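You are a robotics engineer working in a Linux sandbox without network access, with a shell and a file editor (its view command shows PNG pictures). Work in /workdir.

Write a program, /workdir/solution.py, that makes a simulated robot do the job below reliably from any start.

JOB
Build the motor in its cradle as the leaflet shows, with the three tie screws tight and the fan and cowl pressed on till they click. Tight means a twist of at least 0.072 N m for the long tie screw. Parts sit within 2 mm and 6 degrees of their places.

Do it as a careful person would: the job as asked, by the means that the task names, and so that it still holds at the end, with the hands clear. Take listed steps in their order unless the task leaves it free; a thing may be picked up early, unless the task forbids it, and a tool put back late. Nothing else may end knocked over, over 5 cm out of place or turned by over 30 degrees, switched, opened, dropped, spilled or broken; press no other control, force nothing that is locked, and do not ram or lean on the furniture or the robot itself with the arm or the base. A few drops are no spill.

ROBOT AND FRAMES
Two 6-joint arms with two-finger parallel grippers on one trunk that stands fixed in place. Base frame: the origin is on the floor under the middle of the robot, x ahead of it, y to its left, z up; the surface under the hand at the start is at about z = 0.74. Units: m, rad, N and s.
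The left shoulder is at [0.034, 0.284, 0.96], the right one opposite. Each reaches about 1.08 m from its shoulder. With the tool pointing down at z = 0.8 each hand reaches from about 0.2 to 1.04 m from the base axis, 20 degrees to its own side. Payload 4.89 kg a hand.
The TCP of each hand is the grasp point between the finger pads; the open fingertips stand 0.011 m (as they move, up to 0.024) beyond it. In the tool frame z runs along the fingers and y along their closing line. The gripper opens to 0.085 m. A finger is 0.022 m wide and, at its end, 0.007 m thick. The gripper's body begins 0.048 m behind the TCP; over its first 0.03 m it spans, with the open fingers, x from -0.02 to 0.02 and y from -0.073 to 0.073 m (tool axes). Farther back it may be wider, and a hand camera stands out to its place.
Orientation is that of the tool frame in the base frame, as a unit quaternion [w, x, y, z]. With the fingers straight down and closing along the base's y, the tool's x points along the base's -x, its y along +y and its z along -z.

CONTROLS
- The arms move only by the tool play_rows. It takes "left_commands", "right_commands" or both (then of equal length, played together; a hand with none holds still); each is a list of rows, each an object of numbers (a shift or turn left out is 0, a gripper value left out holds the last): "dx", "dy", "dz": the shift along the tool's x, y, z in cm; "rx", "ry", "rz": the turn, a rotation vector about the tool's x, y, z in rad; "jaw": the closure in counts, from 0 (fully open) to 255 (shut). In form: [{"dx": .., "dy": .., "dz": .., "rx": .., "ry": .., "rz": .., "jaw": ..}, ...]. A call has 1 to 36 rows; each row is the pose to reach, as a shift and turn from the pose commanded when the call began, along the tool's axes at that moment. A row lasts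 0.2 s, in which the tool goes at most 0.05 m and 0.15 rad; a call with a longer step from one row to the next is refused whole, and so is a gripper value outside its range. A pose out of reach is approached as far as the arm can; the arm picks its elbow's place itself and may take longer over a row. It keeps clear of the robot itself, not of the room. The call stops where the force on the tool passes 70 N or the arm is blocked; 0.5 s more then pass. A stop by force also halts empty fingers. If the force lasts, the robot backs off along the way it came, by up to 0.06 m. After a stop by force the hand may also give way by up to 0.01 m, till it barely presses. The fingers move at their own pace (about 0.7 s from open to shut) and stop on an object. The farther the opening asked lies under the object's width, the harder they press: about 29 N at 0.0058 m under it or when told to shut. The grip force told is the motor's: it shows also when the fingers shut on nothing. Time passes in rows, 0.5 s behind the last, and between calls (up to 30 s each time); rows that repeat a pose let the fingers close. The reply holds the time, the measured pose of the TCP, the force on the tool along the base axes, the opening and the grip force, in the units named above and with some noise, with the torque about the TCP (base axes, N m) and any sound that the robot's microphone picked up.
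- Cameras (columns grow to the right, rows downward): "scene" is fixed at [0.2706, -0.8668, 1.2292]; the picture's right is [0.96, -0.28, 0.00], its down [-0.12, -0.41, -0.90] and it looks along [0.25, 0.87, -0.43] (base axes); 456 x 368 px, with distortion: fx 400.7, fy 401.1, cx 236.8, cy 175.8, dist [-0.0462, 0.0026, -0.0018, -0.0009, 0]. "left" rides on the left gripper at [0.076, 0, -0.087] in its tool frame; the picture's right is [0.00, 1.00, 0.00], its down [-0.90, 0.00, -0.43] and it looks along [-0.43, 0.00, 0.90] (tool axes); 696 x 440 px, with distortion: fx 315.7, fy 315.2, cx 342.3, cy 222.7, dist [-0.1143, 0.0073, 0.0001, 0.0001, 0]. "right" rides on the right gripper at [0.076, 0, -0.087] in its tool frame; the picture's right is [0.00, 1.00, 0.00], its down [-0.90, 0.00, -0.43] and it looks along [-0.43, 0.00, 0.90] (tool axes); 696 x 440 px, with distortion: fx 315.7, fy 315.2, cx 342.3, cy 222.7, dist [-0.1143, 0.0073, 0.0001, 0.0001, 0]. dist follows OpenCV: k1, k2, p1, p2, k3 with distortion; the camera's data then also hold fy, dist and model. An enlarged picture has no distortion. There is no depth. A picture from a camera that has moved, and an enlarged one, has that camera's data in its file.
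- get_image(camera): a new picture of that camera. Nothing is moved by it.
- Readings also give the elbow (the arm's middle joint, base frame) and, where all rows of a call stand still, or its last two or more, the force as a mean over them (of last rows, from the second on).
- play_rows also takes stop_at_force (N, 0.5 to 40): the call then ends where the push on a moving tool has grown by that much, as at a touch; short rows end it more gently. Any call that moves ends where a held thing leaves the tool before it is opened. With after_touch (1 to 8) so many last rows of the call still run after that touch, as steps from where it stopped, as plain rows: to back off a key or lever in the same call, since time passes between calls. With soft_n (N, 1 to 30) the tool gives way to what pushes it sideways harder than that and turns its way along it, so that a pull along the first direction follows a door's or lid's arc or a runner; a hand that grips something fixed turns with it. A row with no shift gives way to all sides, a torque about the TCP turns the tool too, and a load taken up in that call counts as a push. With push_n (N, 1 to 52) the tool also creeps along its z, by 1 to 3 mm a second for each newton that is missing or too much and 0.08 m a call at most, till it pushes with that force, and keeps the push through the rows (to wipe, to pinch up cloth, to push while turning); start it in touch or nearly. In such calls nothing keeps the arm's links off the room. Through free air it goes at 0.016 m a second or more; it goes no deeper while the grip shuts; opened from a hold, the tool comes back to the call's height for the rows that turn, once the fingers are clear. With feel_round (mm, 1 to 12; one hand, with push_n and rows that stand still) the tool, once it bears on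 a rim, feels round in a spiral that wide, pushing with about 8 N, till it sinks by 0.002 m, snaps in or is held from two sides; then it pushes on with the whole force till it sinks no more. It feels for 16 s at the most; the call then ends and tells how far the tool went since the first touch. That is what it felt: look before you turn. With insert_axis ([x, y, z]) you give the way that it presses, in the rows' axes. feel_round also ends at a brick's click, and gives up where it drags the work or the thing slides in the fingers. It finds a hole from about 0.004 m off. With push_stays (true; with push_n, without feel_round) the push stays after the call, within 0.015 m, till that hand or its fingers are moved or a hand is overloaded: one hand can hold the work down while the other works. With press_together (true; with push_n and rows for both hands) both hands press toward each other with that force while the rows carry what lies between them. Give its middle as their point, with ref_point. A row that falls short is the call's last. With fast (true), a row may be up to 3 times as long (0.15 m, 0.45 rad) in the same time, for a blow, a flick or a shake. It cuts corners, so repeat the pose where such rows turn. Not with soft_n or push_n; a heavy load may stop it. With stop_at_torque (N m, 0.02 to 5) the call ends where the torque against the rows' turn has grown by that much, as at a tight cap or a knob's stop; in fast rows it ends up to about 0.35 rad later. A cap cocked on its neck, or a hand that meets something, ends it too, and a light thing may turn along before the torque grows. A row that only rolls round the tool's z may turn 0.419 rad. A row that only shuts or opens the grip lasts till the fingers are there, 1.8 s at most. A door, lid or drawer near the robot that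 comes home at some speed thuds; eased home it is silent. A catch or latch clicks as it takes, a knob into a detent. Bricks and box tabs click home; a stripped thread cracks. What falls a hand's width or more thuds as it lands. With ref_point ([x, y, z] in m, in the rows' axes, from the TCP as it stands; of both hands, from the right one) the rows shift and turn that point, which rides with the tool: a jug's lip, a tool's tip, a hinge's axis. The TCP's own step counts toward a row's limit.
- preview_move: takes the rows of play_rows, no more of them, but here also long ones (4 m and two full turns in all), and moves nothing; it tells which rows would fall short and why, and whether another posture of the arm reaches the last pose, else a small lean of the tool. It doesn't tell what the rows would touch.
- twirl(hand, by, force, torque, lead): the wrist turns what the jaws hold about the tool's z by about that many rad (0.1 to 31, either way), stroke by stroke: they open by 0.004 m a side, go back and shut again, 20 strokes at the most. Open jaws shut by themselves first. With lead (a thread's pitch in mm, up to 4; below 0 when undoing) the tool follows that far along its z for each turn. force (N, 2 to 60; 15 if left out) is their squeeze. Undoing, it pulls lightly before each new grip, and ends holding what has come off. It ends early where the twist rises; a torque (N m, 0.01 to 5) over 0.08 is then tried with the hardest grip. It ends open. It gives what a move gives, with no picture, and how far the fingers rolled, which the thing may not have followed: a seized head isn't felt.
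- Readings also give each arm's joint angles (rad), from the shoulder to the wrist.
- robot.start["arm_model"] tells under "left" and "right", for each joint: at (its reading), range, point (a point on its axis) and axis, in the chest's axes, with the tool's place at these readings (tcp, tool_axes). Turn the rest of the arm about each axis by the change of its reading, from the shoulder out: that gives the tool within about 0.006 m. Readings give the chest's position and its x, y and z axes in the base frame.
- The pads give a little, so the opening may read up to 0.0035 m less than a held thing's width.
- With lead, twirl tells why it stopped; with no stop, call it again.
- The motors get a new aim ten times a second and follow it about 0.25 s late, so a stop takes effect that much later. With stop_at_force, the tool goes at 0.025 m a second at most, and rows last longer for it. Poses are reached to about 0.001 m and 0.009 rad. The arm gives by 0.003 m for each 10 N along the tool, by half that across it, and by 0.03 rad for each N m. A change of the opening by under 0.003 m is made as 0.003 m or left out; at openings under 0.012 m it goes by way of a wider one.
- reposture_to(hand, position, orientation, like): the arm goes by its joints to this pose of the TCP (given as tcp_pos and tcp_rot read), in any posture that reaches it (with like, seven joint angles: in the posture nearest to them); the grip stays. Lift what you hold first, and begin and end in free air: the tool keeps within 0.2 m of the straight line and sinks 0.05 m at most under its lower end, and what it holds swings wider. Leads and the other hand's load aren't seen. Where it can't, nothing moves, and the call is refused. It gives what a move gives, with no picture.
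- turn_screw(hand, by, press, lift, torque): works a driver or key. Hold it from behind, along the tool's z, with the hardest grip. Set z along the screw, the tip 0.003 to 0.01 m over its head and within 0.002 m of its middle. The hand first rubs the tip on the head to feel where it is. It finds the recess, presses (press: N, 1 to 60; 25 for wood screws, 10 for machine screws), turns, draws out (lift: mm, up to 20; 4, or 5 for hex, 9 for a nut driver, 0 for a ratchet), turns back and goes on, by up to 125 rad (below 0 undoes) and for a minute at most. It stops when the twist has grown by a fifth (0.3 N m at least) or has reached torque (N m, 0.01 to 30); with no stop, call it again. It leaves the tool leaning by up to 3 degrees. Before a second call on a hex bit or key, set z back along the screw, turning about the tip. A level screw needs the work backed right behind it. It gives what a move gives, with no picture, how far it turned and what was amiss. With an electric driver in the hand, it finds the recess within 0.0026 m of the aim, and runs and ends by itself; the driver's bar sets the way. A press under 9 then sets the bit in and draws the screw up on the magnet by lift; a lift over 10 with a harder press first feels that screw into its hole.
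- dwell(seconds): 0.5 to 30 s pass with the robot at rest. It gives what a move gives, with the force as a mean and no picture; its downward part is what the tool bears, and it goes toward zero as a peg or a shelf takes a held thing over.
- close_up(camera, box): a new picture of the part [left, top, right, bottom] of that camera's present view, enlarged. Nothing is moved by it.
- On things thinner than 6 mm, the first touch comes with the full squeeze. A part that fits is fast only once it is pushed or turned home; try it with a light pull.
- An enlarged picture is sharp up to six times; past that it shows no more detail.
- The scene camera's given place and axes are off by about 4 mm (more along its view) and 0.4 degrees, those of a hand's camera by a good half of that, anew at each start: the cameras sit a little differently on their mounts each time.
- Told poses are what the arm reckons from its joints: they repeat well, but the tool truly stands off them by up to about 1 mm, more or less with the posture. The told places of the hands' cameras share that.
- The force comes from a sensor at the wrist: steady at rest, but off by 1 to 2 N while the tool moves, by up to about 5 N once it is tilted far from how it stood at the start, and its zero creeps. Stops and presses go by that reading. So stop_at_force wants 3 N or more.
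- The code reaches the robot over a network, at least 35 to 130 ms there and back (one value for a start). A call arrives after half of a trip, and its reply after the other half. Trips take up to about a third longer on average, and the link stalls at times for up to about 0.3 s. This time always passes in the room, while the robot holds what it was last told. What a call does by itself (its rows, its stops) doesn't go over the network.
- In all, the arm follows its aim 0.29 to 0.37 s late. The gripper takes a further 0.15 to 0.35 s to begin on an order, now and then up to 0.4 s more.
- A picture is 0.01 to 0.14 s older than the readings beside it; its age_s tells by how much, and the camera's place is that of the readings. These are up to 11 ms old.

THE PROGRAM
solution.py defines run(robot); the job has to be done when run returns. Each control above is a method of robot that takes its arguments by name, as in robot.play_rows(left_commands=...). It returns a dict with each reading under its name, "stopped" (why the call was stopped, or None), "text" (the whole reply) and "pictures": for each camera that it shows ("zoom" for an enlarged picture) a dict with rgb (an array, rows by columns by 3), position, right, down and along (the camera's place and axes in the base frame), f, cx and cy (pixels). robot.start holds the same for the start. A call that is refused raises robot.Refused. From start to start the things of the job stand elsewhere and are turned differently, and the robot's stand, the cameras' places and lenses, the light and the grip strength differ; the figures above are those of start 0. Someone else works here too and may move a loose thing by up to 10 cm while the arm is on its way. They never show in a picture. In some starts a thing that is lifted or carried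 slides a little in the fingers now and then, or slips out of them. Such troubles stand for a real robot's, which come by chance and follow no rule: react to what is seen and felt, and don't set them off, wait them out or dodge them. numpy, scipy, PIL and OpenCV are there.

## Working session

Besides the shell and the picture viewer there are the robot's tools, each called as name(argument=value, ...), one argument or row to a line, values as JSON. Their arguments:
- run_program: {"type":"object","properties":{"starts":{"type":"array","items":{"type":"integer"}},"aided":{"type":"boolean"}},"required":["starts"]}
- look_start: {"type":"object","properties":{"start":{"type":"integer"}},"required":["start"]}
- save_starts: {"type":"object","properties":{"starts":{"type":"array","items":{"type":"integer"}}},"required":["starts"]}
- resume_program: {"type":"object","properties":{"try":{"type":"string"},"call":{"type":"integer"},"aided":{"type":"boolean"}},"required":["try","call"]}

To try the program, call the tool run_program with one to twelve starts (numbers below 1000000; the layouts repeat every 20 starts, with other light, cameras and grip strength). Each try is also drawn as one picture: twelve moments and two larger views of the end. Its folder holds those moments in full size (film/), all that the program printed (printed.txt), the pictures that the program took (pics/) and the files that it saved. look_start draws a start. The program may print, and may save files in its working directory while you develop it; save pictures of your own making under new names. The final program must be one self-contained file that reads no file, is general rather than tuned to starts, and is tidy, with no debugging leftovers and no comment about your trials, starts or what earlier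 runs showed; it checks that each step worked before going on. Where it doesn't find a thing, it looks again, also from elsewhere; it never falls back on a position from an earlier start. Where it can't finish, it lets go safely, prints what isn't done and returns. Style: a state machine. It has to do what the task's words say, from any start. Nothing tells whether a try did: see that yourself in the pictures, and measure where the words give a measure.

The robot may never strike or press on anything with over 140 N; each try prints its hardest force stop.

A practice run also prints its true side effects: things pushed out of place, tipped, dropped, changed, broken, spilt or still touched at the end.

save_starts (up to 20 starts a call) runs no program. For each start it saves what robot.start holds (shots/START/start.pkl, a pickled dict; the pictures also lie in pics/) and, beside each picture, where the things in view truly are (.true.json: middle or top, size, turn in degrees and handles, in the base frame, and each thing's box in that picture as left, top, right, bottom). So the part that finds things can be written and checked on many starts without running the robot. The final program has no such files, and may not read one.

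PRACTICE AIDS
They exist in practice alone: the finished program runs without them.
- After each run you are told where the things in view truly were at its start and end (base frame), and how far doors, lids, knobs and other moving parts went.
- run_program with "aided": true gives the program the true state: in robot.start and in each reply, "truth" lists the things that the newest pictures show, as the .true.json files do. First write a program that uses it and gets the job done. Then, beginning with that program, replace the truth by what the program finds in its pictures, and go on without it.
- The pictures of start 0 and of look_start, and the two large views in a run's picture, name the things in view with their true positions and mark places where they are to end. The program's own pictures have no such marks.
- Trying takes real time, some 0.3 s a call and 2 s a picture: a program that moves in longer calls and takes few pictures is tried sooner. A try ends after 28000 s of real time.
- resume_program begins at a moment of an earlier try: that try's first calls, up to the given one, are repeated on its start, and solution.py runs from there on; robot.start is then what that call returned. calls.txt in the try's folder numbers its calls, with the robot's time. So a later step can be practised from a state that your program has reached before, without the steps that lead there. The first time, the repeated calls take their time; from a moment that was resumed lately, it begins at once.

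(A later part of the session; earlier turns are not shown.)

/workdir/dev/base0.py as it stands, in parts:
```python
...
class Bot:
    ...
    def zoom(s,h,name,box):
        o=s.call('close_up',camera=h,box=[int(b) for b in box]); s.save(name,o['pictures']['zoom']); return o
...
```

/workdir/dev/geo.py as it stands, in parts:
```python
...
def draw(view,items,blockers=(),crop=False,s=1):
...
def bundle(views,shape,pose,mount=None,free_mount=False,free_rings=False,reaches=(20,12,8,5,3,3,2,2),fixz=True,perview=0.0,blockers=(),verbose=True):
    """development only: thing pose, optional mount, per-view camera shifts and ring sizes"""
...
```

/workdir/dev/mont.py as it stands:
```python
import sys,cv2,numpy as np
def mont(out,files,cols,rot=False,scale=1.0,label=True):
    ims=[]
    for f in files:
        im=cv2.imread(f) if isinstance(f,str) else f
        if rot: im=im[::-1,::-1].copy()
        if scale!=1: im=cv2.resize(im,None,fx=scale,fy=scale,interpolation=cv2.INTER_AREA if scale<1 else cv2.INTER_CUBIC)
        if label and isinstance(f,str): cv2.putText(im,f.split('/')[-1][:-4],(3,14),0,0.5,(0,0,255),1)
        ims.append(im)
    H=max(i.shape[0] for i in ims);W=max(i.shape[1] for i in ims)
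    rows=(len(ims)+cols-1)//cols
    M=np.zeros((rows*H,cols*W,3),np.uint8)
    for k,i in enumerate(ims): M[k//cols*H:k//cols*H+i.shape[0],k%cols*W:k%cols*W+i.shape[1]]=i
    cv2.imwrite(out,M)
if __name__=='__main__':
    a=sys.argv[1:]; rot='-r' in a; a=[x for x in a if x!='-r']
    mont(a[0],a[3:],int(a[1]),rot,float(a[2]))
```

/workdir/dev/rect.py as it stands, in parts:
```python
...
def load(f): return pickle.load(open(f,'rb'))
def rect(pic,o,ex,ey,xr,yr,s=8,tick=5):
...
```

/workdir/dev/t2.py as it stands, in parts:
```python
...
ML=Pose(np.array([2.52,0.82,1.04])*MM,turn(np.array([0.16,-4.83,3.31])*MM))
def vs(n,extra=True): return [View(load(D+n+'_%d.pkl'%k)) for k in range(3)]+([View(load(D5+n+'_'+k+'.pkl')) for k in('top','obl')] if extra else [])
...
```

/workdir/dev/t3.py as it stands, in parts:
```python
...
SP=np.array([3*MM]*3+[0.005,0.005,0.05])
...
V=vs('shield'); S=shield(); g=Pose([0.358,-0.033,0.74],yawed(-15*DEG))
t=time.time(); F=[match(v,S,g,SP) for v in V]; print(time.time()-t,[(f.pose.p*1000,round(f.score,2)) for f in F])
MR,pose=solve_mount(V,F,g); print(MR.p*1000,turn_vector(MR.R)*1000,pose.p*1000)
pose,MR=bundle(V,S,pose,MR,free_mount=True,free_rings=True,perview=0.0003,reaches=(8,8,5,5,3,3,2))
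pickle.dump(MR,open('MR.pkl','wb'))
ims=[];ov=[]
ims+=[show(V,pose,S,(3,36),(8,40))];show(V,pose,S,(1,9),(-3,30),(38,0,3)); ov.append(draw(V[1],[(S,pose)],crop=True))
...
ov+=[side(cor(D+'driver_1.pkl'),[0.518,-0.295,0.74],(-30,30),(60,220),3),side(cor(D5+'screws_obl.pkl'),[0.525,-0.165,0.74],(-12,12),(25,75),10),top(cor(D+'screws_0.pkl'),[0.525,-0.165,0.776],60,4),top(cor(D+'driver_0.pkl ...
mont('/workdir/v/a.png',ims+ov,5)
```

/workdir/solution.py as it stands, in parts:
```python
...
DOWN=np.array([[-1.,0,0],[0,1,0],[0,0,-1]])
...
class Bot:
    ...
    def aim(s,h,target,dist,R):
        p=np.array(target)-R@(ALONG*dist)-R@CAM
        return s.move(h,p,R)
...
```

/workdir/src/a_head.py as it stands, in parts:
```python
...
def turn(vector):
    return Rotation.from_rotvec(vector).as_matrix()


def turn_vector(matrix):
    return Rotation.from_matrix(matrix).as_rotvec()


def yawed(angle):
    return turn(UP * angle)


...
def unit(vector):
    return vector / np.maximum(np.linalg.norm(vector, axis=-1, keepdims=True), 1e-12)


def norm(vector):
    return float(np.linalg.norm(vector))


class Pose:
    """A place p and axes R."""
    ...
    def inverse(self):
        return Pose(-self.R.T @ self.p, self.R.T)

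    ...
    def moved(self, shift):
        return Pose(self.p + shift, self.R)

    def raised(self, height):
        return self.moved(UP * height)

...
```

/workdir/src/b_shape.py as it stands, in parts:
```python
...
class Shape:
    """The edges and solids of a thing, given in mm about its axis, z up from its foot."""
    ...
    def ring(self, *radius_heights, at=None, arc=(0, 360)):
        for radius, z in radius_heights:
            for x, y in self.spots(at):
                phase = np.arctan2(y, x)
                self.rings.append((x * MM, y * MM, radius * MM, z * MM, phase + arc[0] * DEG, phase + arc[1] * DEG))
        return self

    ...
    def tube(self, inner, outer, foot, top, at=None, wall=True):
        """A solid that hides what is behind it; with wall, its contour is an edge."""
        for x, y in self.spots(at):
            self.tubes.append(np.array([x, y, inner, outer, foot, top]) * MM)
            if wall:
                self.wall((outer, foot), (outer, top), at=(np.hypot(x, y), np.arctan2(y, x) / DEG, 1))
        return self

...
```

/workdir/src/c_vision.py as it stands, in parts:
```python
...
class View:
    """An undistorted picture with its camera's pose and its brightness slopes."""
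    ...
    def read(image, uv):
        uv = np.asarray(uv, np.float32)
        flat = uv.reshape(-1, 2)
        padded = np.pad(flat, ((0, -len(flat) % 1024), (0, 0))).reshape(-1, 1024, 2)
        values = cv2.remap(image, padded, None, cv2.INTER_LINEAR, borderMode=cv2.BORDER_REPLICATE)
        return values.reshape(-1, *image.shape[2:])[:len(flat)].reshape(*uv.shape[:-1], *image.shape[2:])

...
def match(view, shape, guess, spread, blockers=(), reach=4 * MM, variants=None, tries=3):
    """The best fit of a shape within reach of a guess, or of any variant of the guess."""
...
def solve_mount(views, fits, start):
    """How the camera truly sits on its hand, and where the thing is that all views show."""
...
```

View /workdir/v/a.png

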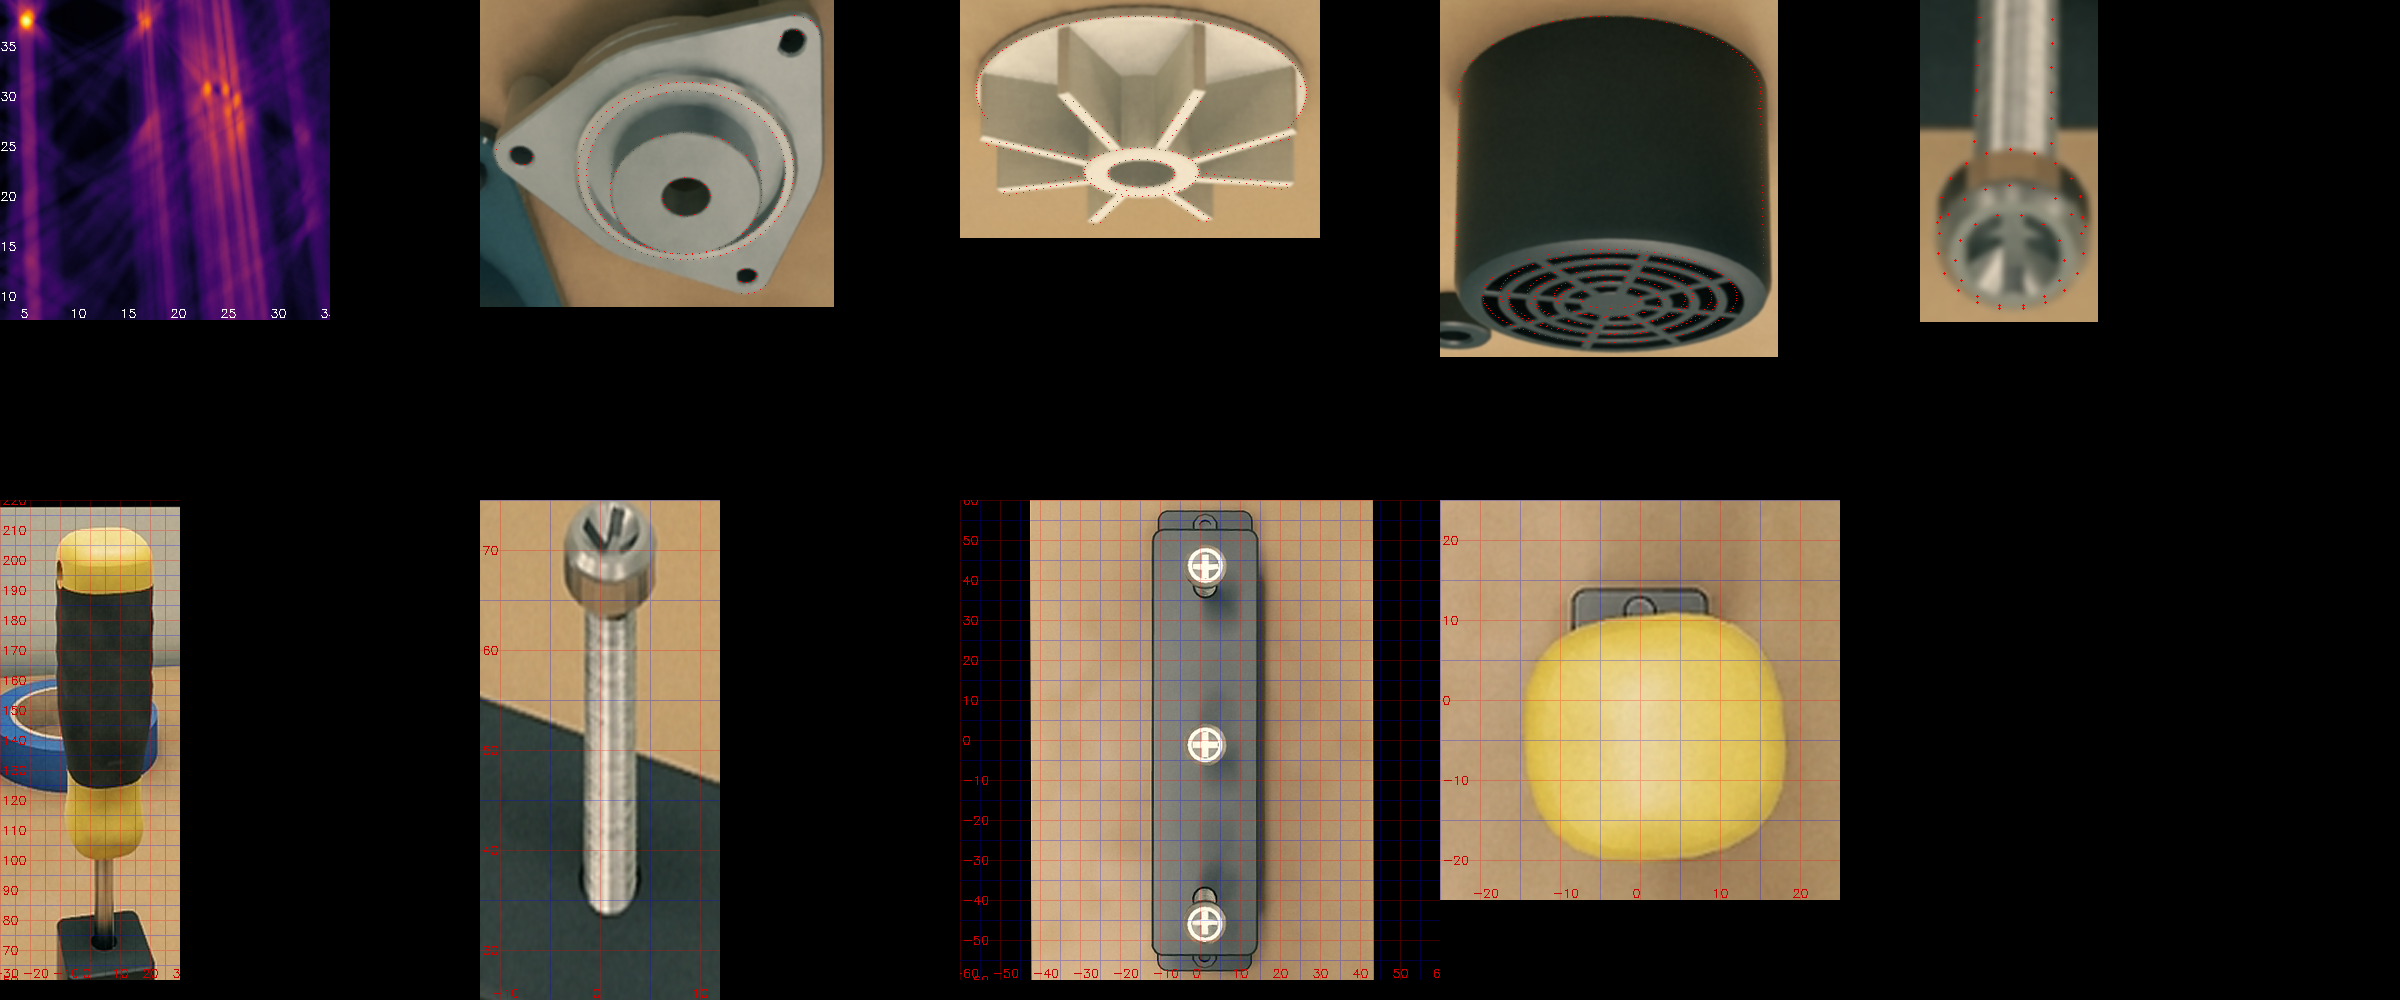

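```bash
cd /workdir; cat > src/d_arm.py <<'EOF'

# ----------------------------------------------------------------------- arm

def tool(position, yaw=0.0, pitch=0.0):
    """A tool pose with the fingers down, turned by yaw and leaned forward by pitch."""
    return Pose(position, yawed(yaw) @ turn([0, -pitch, 0]) @ DOWN)


def heading(pose):
    """The yaw of a tool pose."""
    return float(np.arctan2(-pose.R[0, 1], pose.R[1, 1]))


def fingertip_reach(opening):
    """How far the fingertips stand beyond the TCP."""
    return float(np.interp(opening / MM, [0, 10, 18, 28, 38, 52, 65, 85],
                           [23.9, 24.0, 24.1, 23.6, 22.5, 20.2, 17.3, 10.7])) * MM


def jaw_count(opening):
    return float(np.interp(opening / MM, [0, 10.4, 18.4, 28.4, 38.4, 52.4, 65.3, 85.2],
                           [255, 225, 200, 170, 140, 100, 60, 0]))


class Arm:
    """One arm with its hand and camera, moved by absolute poses."""

    def __init__(self, robot, side):
        self.robot, self.side = robot, side
        self.take(robot.start)
        self.aim = self.pose
        self.lens = robot.start["pictures"][side]
        self.seat = self.pose.inverse() * View(self.lens).told     # the camera as told, in the tool frame
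        self.mount = Pose()                                        # what calibration adds to that

    def take(self, reply):
        w, x, y, z = reply[self.side + "_tcp_rot"]
        self.pose = Pose(reply[self.side + "_tcp_pos"], Rotation.from_quat([x, y, z, w]).as_matrix())
        self.force = np.array(reply[self.side + "_wrist_force"], float)
        self.moment = np.array(reply[self.side + "_moment"], float)
        self.opening = reply[self.side + "_gripper_width"]
        self.stopped, self.text = reply["stopped"], reply["text"]

    def play(self, poses, jaw=None, **options):
        """Goes through poses, one a row.  Returns whether the call ran to its end."""
        for first in range(0, len(poses), 36):
            start, rows = self.aim, []
            for pose in poses[first:first + 36]:
                step = start.inverse() * pose
                values = np.r_[step.p * 100, turn_vector(step.R)].round(5).tolist()
                rows.append(dict(zip(("dx", "dy", "dz", "rx", "ry", "rz"), values)))
                if jaw is not None:
                    rows[-1]["jaw"] = round(jaw)
                self.aim = pose
            self.take(self.robot.play_rows(**{self.side + "_commands": rows}, **options))
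            if self.stopped:
                way = unit(self.aim.p - start.p)
                on_line = Pose(start.p + way * (way @ (self.pose.p - start.p)), self.aim.R)
                self.aim = on_line if "row's line" in self.stopped else self.pose
                return False
        return True

    def line(self, start, end, step):
        """Poses from start to end; the yaw changes without passing the half turn."""
        first, last = heading(start), heading(end)
        lean = yawed(-first) @ start.R
        leaning = turn_vector(yawed(-last) @ end.R @ lean.T)
        count = int(np.ceil(max(norm(end.p - start.p) / step, (abs(last - first) + norm(leaning)) / 0.14, 1)))
        return [Pose(start.p + (end.p - start.p) * t, yawed(first + (last - first) * t) @ turn(leaning * t) @ lean)
                for t in np.arange(1, count + 1) / count]

    def move(self, *goals, step=0.035, jaw=None, **options):
        """Goes through free air along straight lines."""
        poses = []
        for goal in goals:
            poses += self.line(poses[-1] if poses else self.aim, goal, step)
        arrived = self.play(poses + poses[-1:], jaw, **options)
        off = self.aim.inverse() * self.pose
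        if arrived and norm(off.p) < 2 * MM and norm(turn_vector(off.R)) < 0.02:
            self.aim = self.aim * Pose(off.p * 0.2, turn(turn_vector(off.R) * 0.2))
        return arrived and norm(off.p) < 5 * MM

    def settle(self, goal, point=(0, 0, 0), within=0.35 * MM, tries=5):
        """Nudges the aim till a point of the tool stands over where the goal pose has it."""
        for attempt in range(tries):
            miss = (goal.at(point) - self.pose.at(point)) * [1, 1, 0]
            if norm(miss) < within * (1 + 0.15 * attempt):
                break
            self.play([self.aim.moved(0.7 * miss)] * 2)

    def grip(self, opening):
        self.play([self.aim], jaw_count(opening))

    def rest(self, seconds=0.5):
        self.take(self.robot.dwell(seconds=seconds))

    def overview(self):
        return self.picture([0, 0, *self.lens["rgb"].shape[1::-1]])

    def picture(self, box):
        reply = self.robot.close_up(camera=self.side, box=[int(value) for value in box])
        view = View(reply["pictures"]["zoom"], self.mount)
        view.tool = self.pose
        return view

    def look(self, points, margin=6 * MM):
        """An enlarged picture of the place where the points are."""
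        local = (self.pose * self.seat * self.mount).local(np.atleast_2d(points))
        depth = np.maximum(local[:, 2:], 0.03)
        flat = local[:, :2] / depth
        squared = np.minimum(np.sum(flat ** 2, 1, keepdims=True), 2)
        k1, k2 = self.lens["dist"][:2]
        uv = flat * (1 + k1 * squared + k2 * squared ** 2) * self.lens["f"] + [self.lens["cx"], self.lens["cy"]]
        pad = margin / depth * self.lens["f"]
        low, high = (uv - pad).min(0), (uv + pad).max(0)
        size = np.array(self.lens["rgb"].shape[1::-1])
        half = size / 2 * np.clip(np.max((high - low) / size), 1 / 6, 1)
        middle = np.clip((low + high) / 2, half, size - half)
        return self.picture([*(middle - half), *(middle + half)])

    def viewpoint(self, target, distance, yaw, slant, pitch=0.0):
        """The tool pose whose camera sees the target from that far, along a ray slanted forward."""
        pose = tool(target, yaw, pitch)
        ray = yawed(yaw) @ [np.sin(slant), 0, -np.cos(slant)]
        return pose.moved(-ray * distance - pose.R @ self.seat.p)

EOF
cat > src/b_table.py <<'EOF'

CRADLE = (Shape("cradle", 55, 45)
          .ring((45.64, 33.6), (26.2, 33.8)).tube(26, 46, 6, 34)
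          .ring((2.9, 42.5), at=(38, 60, 3)).tube(0, 3, 34, 42.5, at=(38, 60, 3)))
EOF
cat > dev/build.sh <<'EOF'
#!/bin/bash
# usage: build.sh [extra files]  -> solution.py
cd /workdir; cat src/[a-z]_*.py "$@" > solution.py
EOF
chmod +x dev/build.sh; cat > dev/x1.py <<'EOF'

def run(robot):
    L,R=Arm(robot,'left'),Arm(robot,'right')
    L.move(tool([0.5,0.35,1.06])); R.move(tool([0.5,-0.4,1.06]))
    g=Pose([0.455,0.025,0.74])
    for A,sg in ((R,1),(L,-1)):
        V=[];F=[]
        for d,yaw,sl,pi in ((0.3,0,0,0),(0.17,0,10,0),(0.17,90,30,0),(0.2,-90,10,0),(0.22,180-50,35,0),(0.22,45,55,30),(0.17,0,35,0)):
            p=A.viewpoint(g.at([0,0,0.034]),d,yaw*DEG*sg,sl*DEG,pi*DEG)
            A.move(Pose(p.p*[1,1,0]+[0,0,1.0],p.R)) if not V else None
            print(A.move(p),p.p.round(3))
            v=A.look(g.at([[x*0.046,y*0.046,0.034] for x in(-1,1) for y in (-1,1)]))
            f=match(v,CRADLE,g,np.array([3*MM]*3+[0.005,0.005,0.05]),reach=6*MM); V.append(v);F.append(f); print((f.pose.p*1000).round(2),f.score,f.pose.yaw)
        m,p=solve_mount(V,F,g); print(m.p*1000,turn_vector(m.R)*1000,p.p*1000,p.yaw)
        for v in V:
            v.camera=v.told*m; f=match(v,CRADLE,p,np.array([1*MM]*3+[0.002,0.002,0.05])); print('  ',((f.pose.p-p.p)*1000).round(2),f.score)
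        A.move(A.aim.raised(0.12),tool([0.45,-0.35*sg,1.06]))
    L.move(tool([0.5,0.2,1.1],-90*DEG,65*DEG))
    for yaw in (0,90):
        R.move(tool([0.5,-0.1,0.96],yaw*DEG),jaw=jaw_count(0.04))
        print(R.pose.p,R.pose.R)
        L.look(R.pose.at([[0,0,0.03],[0,0,-0.25]]))
EOF
dev/build.sh dev/x1.py
```

```text
(no output)
```

run_program(
  starts=[0],
  aided=true,
)

```text
start 0: the program ran to its end; ended at 83 s after 39 calls; force stops 0; side effects: none; picture: runs/009_start0/film.png
truly, at the start (base frame, m): round motor flange middle [0.356, 0.097, 0.752], turned -95.0 degrees; small sealed bearing middle [0.336, 0.321, 0.744], turned -122.0 degrees; small sealed bearing middle [0.413, 0.394, 0.744], turned -104.0 degrees; finned motor stator middle [0.567, 0.148, 0.773], turned -80.0 degrees; motor rotor middle [0.495, 0.315, 0.81], turned -90.0 degrees; motor end shield middle [0.358, -0.033, 0.759], turned -105.0 degrees; rubber shaft seal middle [0.423, -0.266, 0.744], turned -88.0 degrees; long tie screw middle [0.525, -0.127, 0.776], turned -90.0 degrees; long tie screw middle [0.525, -0.165, 0.776], turned -90.0 degrees; long tie screw middle [0.525, -0.203, 0.776], turned -90.0 degrees; cooling fan middle [0.38, -0.164, 0.746], turned -120.0 degrees; fan cowl middle [0.363, -0.362, 0.76], turned -114.0 degrees; cross screwdriver middle [0.518, -0.295, 0.845], turned 102.0 degrees; masking tape middle [0.805, -0.335, 0.752], turned -84.0 degrees; marker pen middle [0.805, -0.505, 0.749], turned -25.0 degrees; leaflet middle [0.784, 0.003, 0.873], turned -85.0 degrees
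truly, at the end (base frame, m): round motor flange middle [0.356, 0.097, 0.752], turned -95.0 degrees; small sealed bearing middle [0.336, 0.321, 0.744], turned -122.0 degrees; small sealed bearing middle [0.413, 0.394, 0.744], turned -104.0 degrees; finned motor stator middle [0.567, 0.148, 0.773], turned -80.0 degrees; motor rotor middle [0.495, 0.315, 0.81], turned -90.0 degrees; motor end shield middle [0.358, -0.033, 0.759], turned -105.0 degrees; rubber shaft seal middle [0.423, -0.266, 0.744], turned -88.0 degrees; long tie screw middle [0.525, -0.127, 0.776], turned -90.0 degrees; long tie screw middle [0.525, -0.165, 0.776], turned -90.0 degrees; long tie screw middle [0.525, -0.203, 0.776], turned -90.0 degrees; cooling fan middle [0.38, -0.164, 0.746], turned -120.0 degrees; fan cowl middle [0.363, -0.362, 0.76], turned -114.0 degrees; cross screwdriver middle [0.518, -0.295, 0.845], turned 102.0 degrees; leaflet middle [0.784, 0.003, 0.873], turned -85.0 degrees; masking tape middle [0.805, -0.335, 0.752], turned -84.0 degrees
True [0.53  0.025 0.986]
[455.41  22.26 742.13] 0.794899430186694 0.004542614753853512
True [0.501 0.025 0.854]
[455.67  22.33 742.27] 0.7579052980603838 2.9559965567764435e-05
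True [0.455 0.015 0.834]
[458.89  24.99 742.27] 0.6160772904099178 -0.002304628498129131
True [ 0.455 -0.016  0.883]
[453.11  25.4  742.13] 0.7930264882394871 0.002169164012679974
True [ 0.488 -0.014  0.867]
[458.52  26.81 742.29] 0.7623234603000028 -0.002025771981509592
True [ 0.405 -0.025  0.862]
[456.95  22.4  742.23] 0.6264822339827175 -0.0019153514626131622
True [0.433 0.025 0.826]
[455.97  22.33 742.03] 0.562168675233486 0.0006735417390738735
[ 2.66351002 -0.20408426  1.61565581] [ 0.92281798  1.08384337 -0.67107677] [455.93694214  25.23185606 740.67165578] 0.001462741833159732
   [-0.3  -0.07 -0.03] 0.7965400776594928
   [ 0.05 -0.07  0.08] 0.7641934590298913
   [ 0.14 -0.21  0.35] 0.6670341408369466
   [ 0.01 -0.08 -0.09] 0.7900749691579158
   [ 0.24 -0.18  0.14] 0.7496428893349274
   [-0.57 -0.28  0.51] 0.6674608492242903
   [-0.34 -0.03  0.5 ] 0.6489176361692925
True [0.53  0.024 0.986]
[453.92  24.31 740.61] 0.8185380343585338 -0.0021040502246529825
True [0.5   0.024 0.854]
[454.14  23.93 740.48] 0.7686691687498415 0.0019516226299223255
True [0.454 0.035 0.834]
[453.49  26.91 740.51] 0.7310832501327736 0.00477176305112413
True [0.456 0.065 0.883]
[456.97  24.99 740.5 ] 0.8215216349151208 1.5507098448228067e-05
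True [0.487 0.065 0.867]
[454.69  27.77 740.12] 0.798564572930815 0.007497974728243049
True [0.404 0.075 0.862]
[453.19  25.5  739.45] 0.6195739210297486 0.002258355734953358
True [0.432 0.024 0.826]
[454.18  24.18 740.12] 0.5477785798123359 -0.000913464096607024
[1.94777643 0.38008766 1.0291639 ] [-1.59354131 -1.17491728  0.85701692] [455.20044938  25.88365543 739.71802293] 0.0006879636728416582
   [-0.03  0.15  0.12] 0.8178678881273964
   [-0.02 -0.19  0.07] 0.7661094367497686
   [0.01 0.   0.22] 0.7368250201517826
   [0.02 0.15 0.11] 0.8134872183100277
   [ 0.07  0.02 -0.09] 0.8010429096728006
   [-0.06  0.07 -0.11] 0.6260502190073252
   [-0.13 -0.04 -0.02] 0.5481296369347437
[ 0.4997 -0.1002  0.96  ] [[-0.999996    0.00199799 -0.00200199]
 [ 0.00200199  0.999996   -0.00199799]
 [ 0.00199799 -0.00200199 -0.999996  ]]
[ 0.5002 -0.1     0.9598] [[-1.41342403e-03 -9.99995006e-01 -2.82684806e-03]
 [-9.99999001e-01  1.41342403e-03  1.99777248e-06]
 [ 1.99777248e-06  2.82684806e-03 -9.99996004e-01]]
```

```bash
cd /workdir/dev; ls ../runs/009_start0/pics | tail -4; python3 - <<'EOF'
s=open('t3.py').read()
a=s.index("t=time.time()"); b=s.index("ims=[];ov=[]")
s=s[:a]+'''MR=Pose(np.array([2.66,-0.2,1.62])*MM,turn(np.array([0.92,1.08,-0.67])*MM))
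for v in V: v.camera=v.told*MR
f=match(V[0],S,g,SP); pose,_=bundle(V,S,Pose([*f.pose.p[:2],0.7405],f.pose.R),MR,free_rings=True,perview=0.0005,reaches=(12,8,8,5,5,3,3,2))
'''+s[b:]
s=s.replace("0.74]","0.7405]").replace('0.743]','0.7435]').replace("mont('/workdir/v/a.png',ims+ov,5)","""
G=sorted(glob.glob('/workdir/runs/009_start0/pics/*zoom.png'))[-2:]
from rect import rect
def cl(f):
    p=load(f); v=View(p,ML); p.update(position=v.camera.p,right=v.camera.R[:,0],down=v.camera.R[:,1],along=v.camera.R[:,2]); return p
mont('/workdir/v/a.png',[rect(cl(f),[0.5,-0.1,0.96],np.array([-1.,0,0]),UP,(-130,130),(-30,260),2.5,tick=10) for f in G],2)""")
open('t3.py','w').write(s)
EOF
python3 t3.py | grep -v shifts
```

```text
048_zoom.json
048_zoom.png
051_zoom.json
051_zoom.png
shield pose [353.12 -30.85 740.5 ] -14.6 mount [ 2.66 -0.2   1.62] [ 0.92  1.08 -0.67] rms/w [[0.06, 0.05, 0.05, 0.05, 0.04], [0.67, 0.78, 0.72, 0.75, 0.81]]
   ring at 0.00 r 17.13 z 35.83 (-0.47 -1.17) w 0.00 n 0
   ring at 0.00 r 5.41 z 36.72 (-0.19 -0.28) w 0.63 n 236
   ring at 0.00 r 22.76 z 30.04 (-0.24 -0.46) w 0.83 n 874
   ring at 0.00 r 24.67 z 30.05 (-0.53 +0.05) w 0.83 n 1011
   ring at 38.03 r 2.56 z 25.39 (-0.34 -0.61) w 0.53 n 329
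   ring at 38.00 r 5.88 z 26.04 (-0.32 +0.04) w 0.71 n 186
  peaks None [(5.4, 36.8, 1.0), (5.6, 27.2, 0.44), (5.6, 30.0, 0.46), (5.6, 31.2, 0.46), (5.8, 13.6, 0.49), (5.8, 19.8, 0.47), (5.8, 25.2, 0.46), (6.0, 11.6, 0.44), (6.2, 9.2, 0.44), (17.0, 36.6, 0.72), (17.2, 26.4, 0.51), (22.6, 32.4, 0.5), (22.8, 30.2, 0.74), (23.2, 25.6, 0.51), (23.2, 27.4, 0.5), (24.4, 32.6, 0.51), (24.6, 30.0, 0.68), (24.8, 36.2, 0.45), (25.4, 31.4, 0.54), (25.6, 21.8, 0.45), (25.6, 29.0, 0.69), (26.0, 26.4, 0.64)]
  peaks (38, 0, 3) [(2.6, 25.4, 1.0)]
seal pose [ 424.09 -266.35  740.5 ] -0.0 mount [ 2.66 -0.2   1.62] [ 0.92  1.08 -0.67] rms/w [[0.03, 0.03, 0.03, 0.04, 0.04], [0.76, 0.66, 0.65, 0.75, 0.64]]
   ring at 0.00 r 10.01 z 8.12 (+0.01 -0.08) w 0.87 n 754
   ring at 0.00 r 9.20 z 8.97 (+0.00 -0.03) w 0.78 n 747
   ring at 0.00 r 5.46 z 8.98 (-0.04 -0.02) w 0.81 n 442
   ring at 0.00 r 4.64 z 8.14 (-0.06 -0.06) w 0.69 n 352
   ring at 0.00 r 10.31 z 0.29 (+0.31 -0.51) w 0.33 n 637
fan pose [ 381.   -163.95  740.5 ] -29.78 mount [ 2.66 -0.2   1.62] [ 0.92  1.08 -0.67] rms/w [[0.04, 0.05, 0.05, 0.04, 0.05], [0.72, 0.51, 0.39, 0.76, 0.54]]
   ring at 0.00 r 22.96 z 1.82 (-0.04 +0.32) w 0.79 n 1323
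   ring at 0.00 r 8.00 z 12.84 (+0.20 -0.16) w 0.58 n 558
   ring at 0.00 r 4.63 z 12.96 (-0.07 -0.04) w 0.87 n 322
cowl pose [ 362.99 -361.66  740.5 ] -24.0 mount [ 2.66 -0.2   1.62] [ 0.92  1.08 -0.67] rms/w [[0.06, 0.04, 0.07, 0.05, 0.07], [0.57, 0.72, 0.51, 0.66, 0.57]]
   ring at 0.00 r 29.01 z -0.32 (+0.01 -0.32) w 0.84 n 462
   ring at 0.00 r 23.96 z 39.84 (-0.04 -0.16) w 0.82 n 1277
   ring at 0.00 r 20.88 z 39.67 (+0.28 -0.33) w 0.62 n 1112
   ring at 0.00 r 19.14 z 39.61 (+0.04 -0.39) w 0.53 n 1020
   ring at 0.00 r 15.87 z 39.68 (+0.07 -0.32) w 0.56 n 845
   ring at 0.00 r 14.13 z 39.64 (-0.07 -0.36) w 0.47 n 752
   ring at 0.00 r 10.85 z 39.67 (+0.05 -0.33) w 0.48 n 576
   ring at 0.00 r 9.12 z 39.67 (-0.08 -0.33) w 0.40 n 484
   ring at 0.00 r 5.82 z 39.68 (+0.02 -0.32) w 0.33 n 309
  peaks None [(24.0, 39.8, 1.0), (24.2, 37.4, 0.61), (24.6, 34.8, 0.62), (25.2, 41.8, 0.49), (25.6, 38.0, 0.47), (28.2, 39.0, 0.95), (28.2, 41.8, 0.54), (29.2, 35.6, 0.69)]
screw pose [ 525.9  -164.89  743.5 ] 0.0 mount [ 2.66 -0.2   1.62] [ 0.92  1.08 -0.67] rms/w [[0.09, 0.09, 0.09, 0.09], [0.29, 0.35, 0.43, 0.48]]
   ring at 0.00 r 4.31 z 66.00 (-0.19 +0.50) w 0.44 n 171
   ring at 0.00 r 4.37 z 62.58 (-0.13 +0.08) w 0.39 n 120
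   ring at 0.00 r 3.25 z 67.27 (-0.15 +0.27) w 0.32 n 127
  peaks None [(3.2, 67.0, 1.0), (4.4, 62.6, 0.74), (4.4, 66.0, 0.86)]
```

View /workdir/v/a.png

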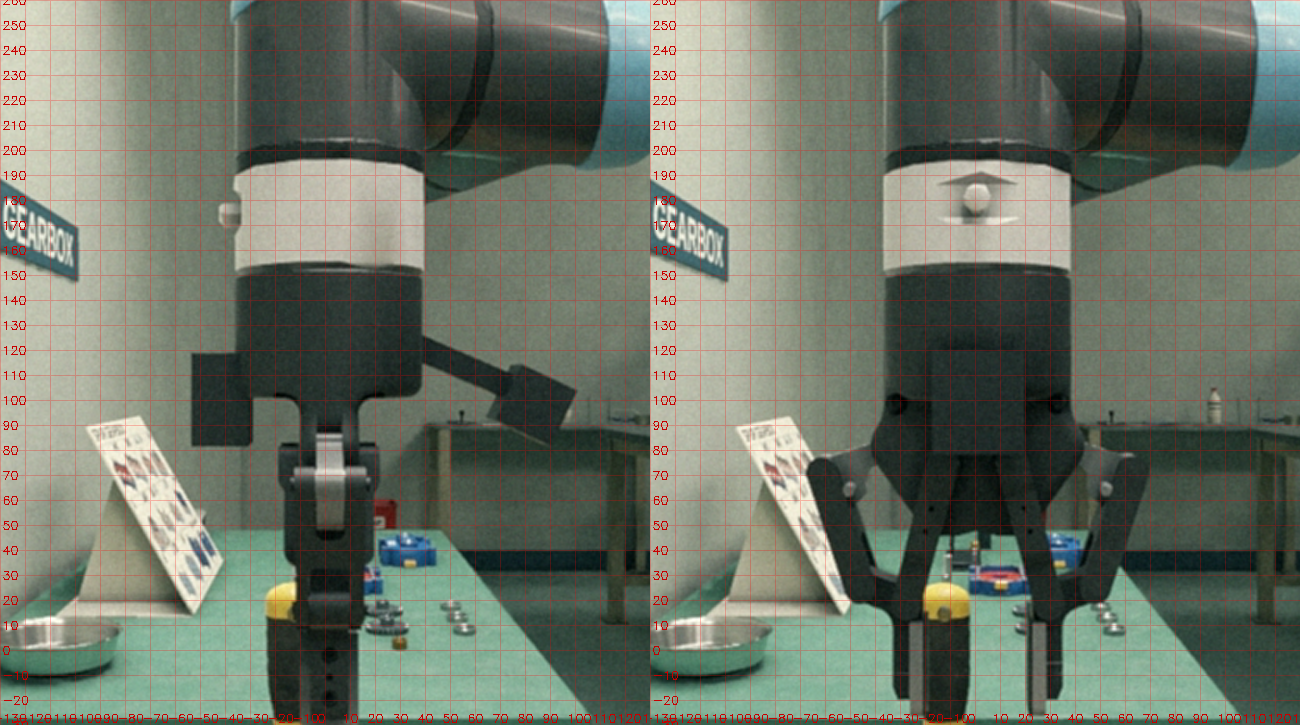

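```bash
cd /workdir; cat > src/b_table.py <<'EOF'

BOSSES, PINS = (38, 0, 3), (38, 60, 3)        # where the screws and the cradle's pins stand

CRADLE = (Shape("cradle", 46, 45)
          .ring((45.64, 33.6), (26.2, 33.8)).tube(26, 46, 6, 34)
          .ring((2.9, 42.5), at=PINS).tube(0, 3, 34, 42.5, at=PINS))
FLANGE = (Shape("flange", 46, 23.5)
          .ring((45.6, 8.7), (30.4, 13), (16.2, 20.7), (14.1, 21), (6.5, 15.1), (5.6, 14), (13.1, 20), (29.3, 11.7))
          .ring((45.9, 3.3), (32.1, 9.2))
          .ring((5.9, 23), (4.8, 23.3), (2.6, 21), at=BOSSES).ring((3.6, 8.7), at=PINS)
          .tube(5.6, 46, 3, 9).tube(29.3, 32, 9, 12.8, wall=False).tube(5.6, 16.4, 9, 15, wall=False)
          .tube(13.2, 16.4, 9, 21).tube(3.6, 6.1, 9, 23.3, at=BOSSES))
BEARING = (Shape("bearing", 13, 8)
           .ring((12.5, 8), (10.92, 8), (7.18, 8), (5.6, 8), (12.94, 0.4)).tube(5.1, 13, 0, 8))
STATOR = (Shape("stator", 29, 66)
          .ring((25.85, 65.6), (28.8, 65), (29, 61.2), (29, 0.1), (26.2, 60.5))
          .tube(26, 29, 0, 66).tube(16, 26, 12, 54, wall=False))
ROTOR = (Shape("rotor", 15.5, 130)
         .ring((13.6, 75.5), (14.5, 74), (14.6, 71.5), (3.2, 130), (4.45, 128.3), (4.5, 123.6), (6.8, 88.5))
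         .tube(0, 15.4, 42, 70).tube(0, 14.5, 38, 75.5, wall=False).tube(0, 7, 75.5, 88.5)
         .tube(0, 4.95, 88.5, 97.5).tube(0, 4.5, 97.5, 128.3))
SHIELD = (Shape("end shield", 44, 37)
          .ring((5.45, 36.8), (22.76, 30.05), (24.67, 30.05), (17.0, 36.7), (25.7, 29))
          .ring((2.56, 25.4), at=BOSSES).ring((5.88, 26), at=BOSSES, arc=(-49, 49))
          .line((41.9, 4.4, 26), (20.3, 23.2, 26), count=3).line((41.9, -4.4, 26), (20.3, -23.2, 26), count=3)
          .tube(5.4, 17.2, 26, 37).tube(22.7, 25.8, 26, 29.6, wall=False).tube(5.4, 31, 20, 26, wall=False)
          .tube(2.6, 6, 0, 26, at=BOSSES).box((20, -13, 20), (33, 13, 26), count=3))
SCREW = (Shape("tie screw", 4.5, 67)
         .ring((3.25, 67), (4.35, 65.9), (4.4, 62.5)).tube(0, 4.4, 62.5, 66.5).tube(0, 2.45, 1, 62.5))
SEAL = (Shape("seal", 10, 9)
        .ring((10, 8.15), (9.2, 9), (5.46, 9), (4.64, 8.15), (10, 0.8)).tube(4.7, 10, 0, 9))
FAN = (Shape("fan", 23, 13)
       .ring((22.96, 1.8), (8, 12.85), (4.63, 13)).tube(4.7, 8, 0, 13, wall=False).tube(4.7, 23, 0, 1.8, wall=False)
       .line((8, 0.8, 12), (22.8, 0.8, 12), (22.8, -0.8, 12), (8, -0.8, 12), count=8)
       .box((8, -0.8, 0), (22.8, 0.8, 12), count=8))
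COWL = (Shape("cowl", 29, 40)
        .ring((23.96, 40), (20.88, 39.9), (19.14, 39.9), (15.87, 39.9), (14.13, 39.9), (10.85, 39.9), (29, 0))
        .line((6, 0.8, 39.9), (24, 0.8, 39.9), count=8).line((6, -0.8, 39.9), (24, -0.8, 39.9), count=8)
        .tube(0, 29, 0, 36).tube(0, 27, 36, 39.9, wall=False))
EOF
cd dev; cat > t4.py <<'EOF'
from t2 import *
ML=Pose(np.array([1.95,0.38,1.03])*MM,turn(np.array([-1.6,-1.17,0.86])*MM))
MR=Pose(np.array([2.66,-0.2,1.62])*MM,turn(np.array([0.92,1.08,-0.67])*MM))
ov=[]
def go(n,S,g,M,V=None):
    V=V or vs(n)
    for v in V: v.camera=v.told*M
    f=match(V[0],S,g,np.array([3*MM,3*MM,1e-5,1e-5,1e-5,0.05]))
    p=bundle(V,S,f.pose,M,free_rings=True,perview=0.0005,reaches=(10,6,4,3,3,2,2))[0]; ov.append(draw(V[1],[(S,p)],crop=True)); return p,V
go('flange',FLANGE,Pose([0.356,0.097,0.7397],yawed(-5*DEG)),ML)
go('stator',STATOR,Pose([0.567,0.148,0.7397]),ML)
go('rotor',ROTOR,Pose([0.495,0.315,0.7447]),ML)
go('shield',SHIELD,Pose([0.353,-0.031,0.7405],yawed(-15*DEG)),MR)
go('cowl',COWL,Pose([0.363,-0.362,0.7403],yawed(-24*DEG)),MR)
V=[View(load(D+'cradle_%d.pkl'%k)) for k in range(8)]
CRADLE.ring((1,45),at=PINS)
go('',CRADLE,Pose([0.4552,0.0259,0.7397]),ML,V)
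mont('/workdir/v/a.png',ov,3)
EOF
python3 t4.py | grep -v shifts | sed 's/mount.*rms/rms/'
```

```text
flange pose [355.85  98.03 739.7 ] -4.86 rms/w [[0.07, 0.07, 0.12, 0.06, 0.1], [0.58, 0.64, 0.19, 0.81, 0.47]]
   ring at 0.00 r 45.32 z 9.85 (-0.28 +1.15) w 0.59 n 1765
   ring at 0.00 r 30.26 z 13.87 (-0.14 +0.87) w 0.69 n 1216
   ring at 0.00 r 16.02 z 21.73 (-0.18 +1.03) w 0.45 n 682
   ring at 0.00 r 14.02 z 21.82 (-0.08 +0.82) w 0.59 n 596
   ring at 0.00 r 6.46 z 16.08 (-0.04 +0.98) w 0.68 n 254
   ring at 0.00 r 5.44 z 14.95 (-0.16 +0.95) w 0.55 n 208
   ring at 0.00 r 12.92 z 20.99 (-0.18 +0.99) w 0.47 n 548
   ring at 0.00 r 29.01 z 12.68 (-0.29 +0.98) w 0.47 n 1144
   ring at 0.00 r 46.14 z 4.66 (+0.24 +1.36) w 0.45 n 557
   ring at 0.00 r 32.01 z 10.39 (-0.09 +1.19) w 0.55 n 906
   ring at 37.95 r 5.80 z 23.77 (-0.10 +0.77) w 0.43 n 735
   ring at 37.89 r 4.78 z 24.06 (-0.02 +0.76) w 0.62 n 606
   ring at 37.87 r 2.60 z 21.66 (+0.00 +0.66) w 0.57 n 288
   ring at 37.91 r 3.73 z 9.51 (+0.13 +0.81) w 0.31 n 441
stator pose [567.2  148.54 739.7 ] 0.0 rms/w [[0.08, 0.06, 0.06, 0.08, 0.06], [0.55, 0.67, 0.7, 0.62, 0.7]]
   ring at 0.00 r 25.87 z 65.56 (+0.02 -0.04) w 0.83 n 1113
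   ring at 0.00 r 28.78 z 64.70 (-0.02 -0.30) w 0.43 n 876
   ring at 0.00 r 28.95 z 60.99 (-0.05 -0.21) w 0.70 n 374
   ring at 0.00 r 28.96 z -0.09 (-0.04 -0.19) w 0.59 n 323
   ring at 0.00 r 26.11 z 60.06 (-0.09 -0.44) w 0.64 n 257
rotor pose [495.23 315.68 744.7 ] -0.0 rms/w [[0.08, 0.1, 0.1, 0.14, 0.12], [0.64, 0.53, 0.47, 0.49, 0.53]]
   ring at 0.00 r 13.66 z 75.80 (+0.06 +0.30) w 0.61 n 387
   ring at 0.00 r 14.63 z 74.25 (+0.13 +0.25) w 0.41 n 112
   ring at 0.00 r 14.40 z 71.56 (-0.20 +0.06) w 0.49 n 175
   ring at 0.00 r 3.17 z 129.85 (-0.03 -0.15) w 0.57 n 96
   ring at 0.00 r 4.46 z 128.49 (+0.01 +0.19) w 0.55 n 139
   ring at 0.00 r 4.56 z 123.88 (+0.06 +0.28) w 0.54 n 109
   ring at 0.00 r 6.81 z 88.58 (+0.01 +0.08) w 0.35 n 183
end shield pose [352.81 -31.47 740.5 ] -14.61 rms/w [[0.07, 0.07, 0.07, 0.06, 0.06], [0.56, 0.63, 0.61, 0.69, 0.61]]
   ring at 0.00 r 5.37 z 36.58 (-0.08 -0.22) w 0.62 n 236
   ring at 0.00 r 22.62 z 29.94 (-0.14 -0.11) w 0.82 n 905
   ring at 0.00 r 24.52 z 29.95 (-0.15 -0.10) w 0.81 n 1034
   ring at 0.00 r 16.94 z 36.52 (-0.06 -0.18) w 0.64 n 750
   ring at 0.00 r 25.47 z 28.84 (-0.23 -0.16) w 0.85 n 408
   ring at 37.80 r 2.54 z 25.31 (-0.02 -0.09) w 0.55 n 322
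   ring at 37.72 r 5.88 z 25.95 (+0.00 -0.05) w 0.73 n 207
cowl pose [ 362.98 -361.66  740.3 ] -23.78 rms/w [[0.05, 0.04, 0.07, 0.04, 0.07], [0.6, 0.64, 0.47, 0.65, 0.51]]
   ring at 0.00 r 23.96 z 40.04 (-0.00 +0.04) w 0.82 n 1274
   ring at 0.00 r 20.88 z 39.89 (+0.00 -0.01) w 0.63 n 1112
   ring at 0.00 r 19.14 z 39.81 (+0.00 -0.09) w 0.52 n 1018
   ring at 0.00 r 15.86 z 39.89 (-0.01 -0.01) w 0.57 n 845
   ring at 0.00 r 14.13 z 39.85 (-0.00 -0.05) w 0.47 n 751
   ring at 0.00 r 10.84 z 39.89 (-0.01 -0.01) w 0.49 n 576
   ring at 0.00 r 29.01 z -0.11 (+0.01 -0.11) w 0.84 n 462
cradle pose [455.33  25.85 739.7 ] 0.13 rms/w [[0.05, 0.07, 0.05, 0.06, 0.05, 0.12, 0.09, 0.06], [0.85, 0.69, 0.88, 0.79, 0.83, 0.45, 0.47, 0.8]]
   ring at 0.00 r 45.75 z 33.02 (+0.11 -0.58) w 0.79 n 1669
   ring at 0.00 r 26.29 z 33.47 (+0.09 -0.33) w 0.81 n 1345
   ring at 38.07 r 3.18 z 43.16 (+0.28 +0.66) w 0.59 n 483
   ring at 38.07 r 0.99 z 45.48 (-0.01 +0.48) w 0.58 n 138
```

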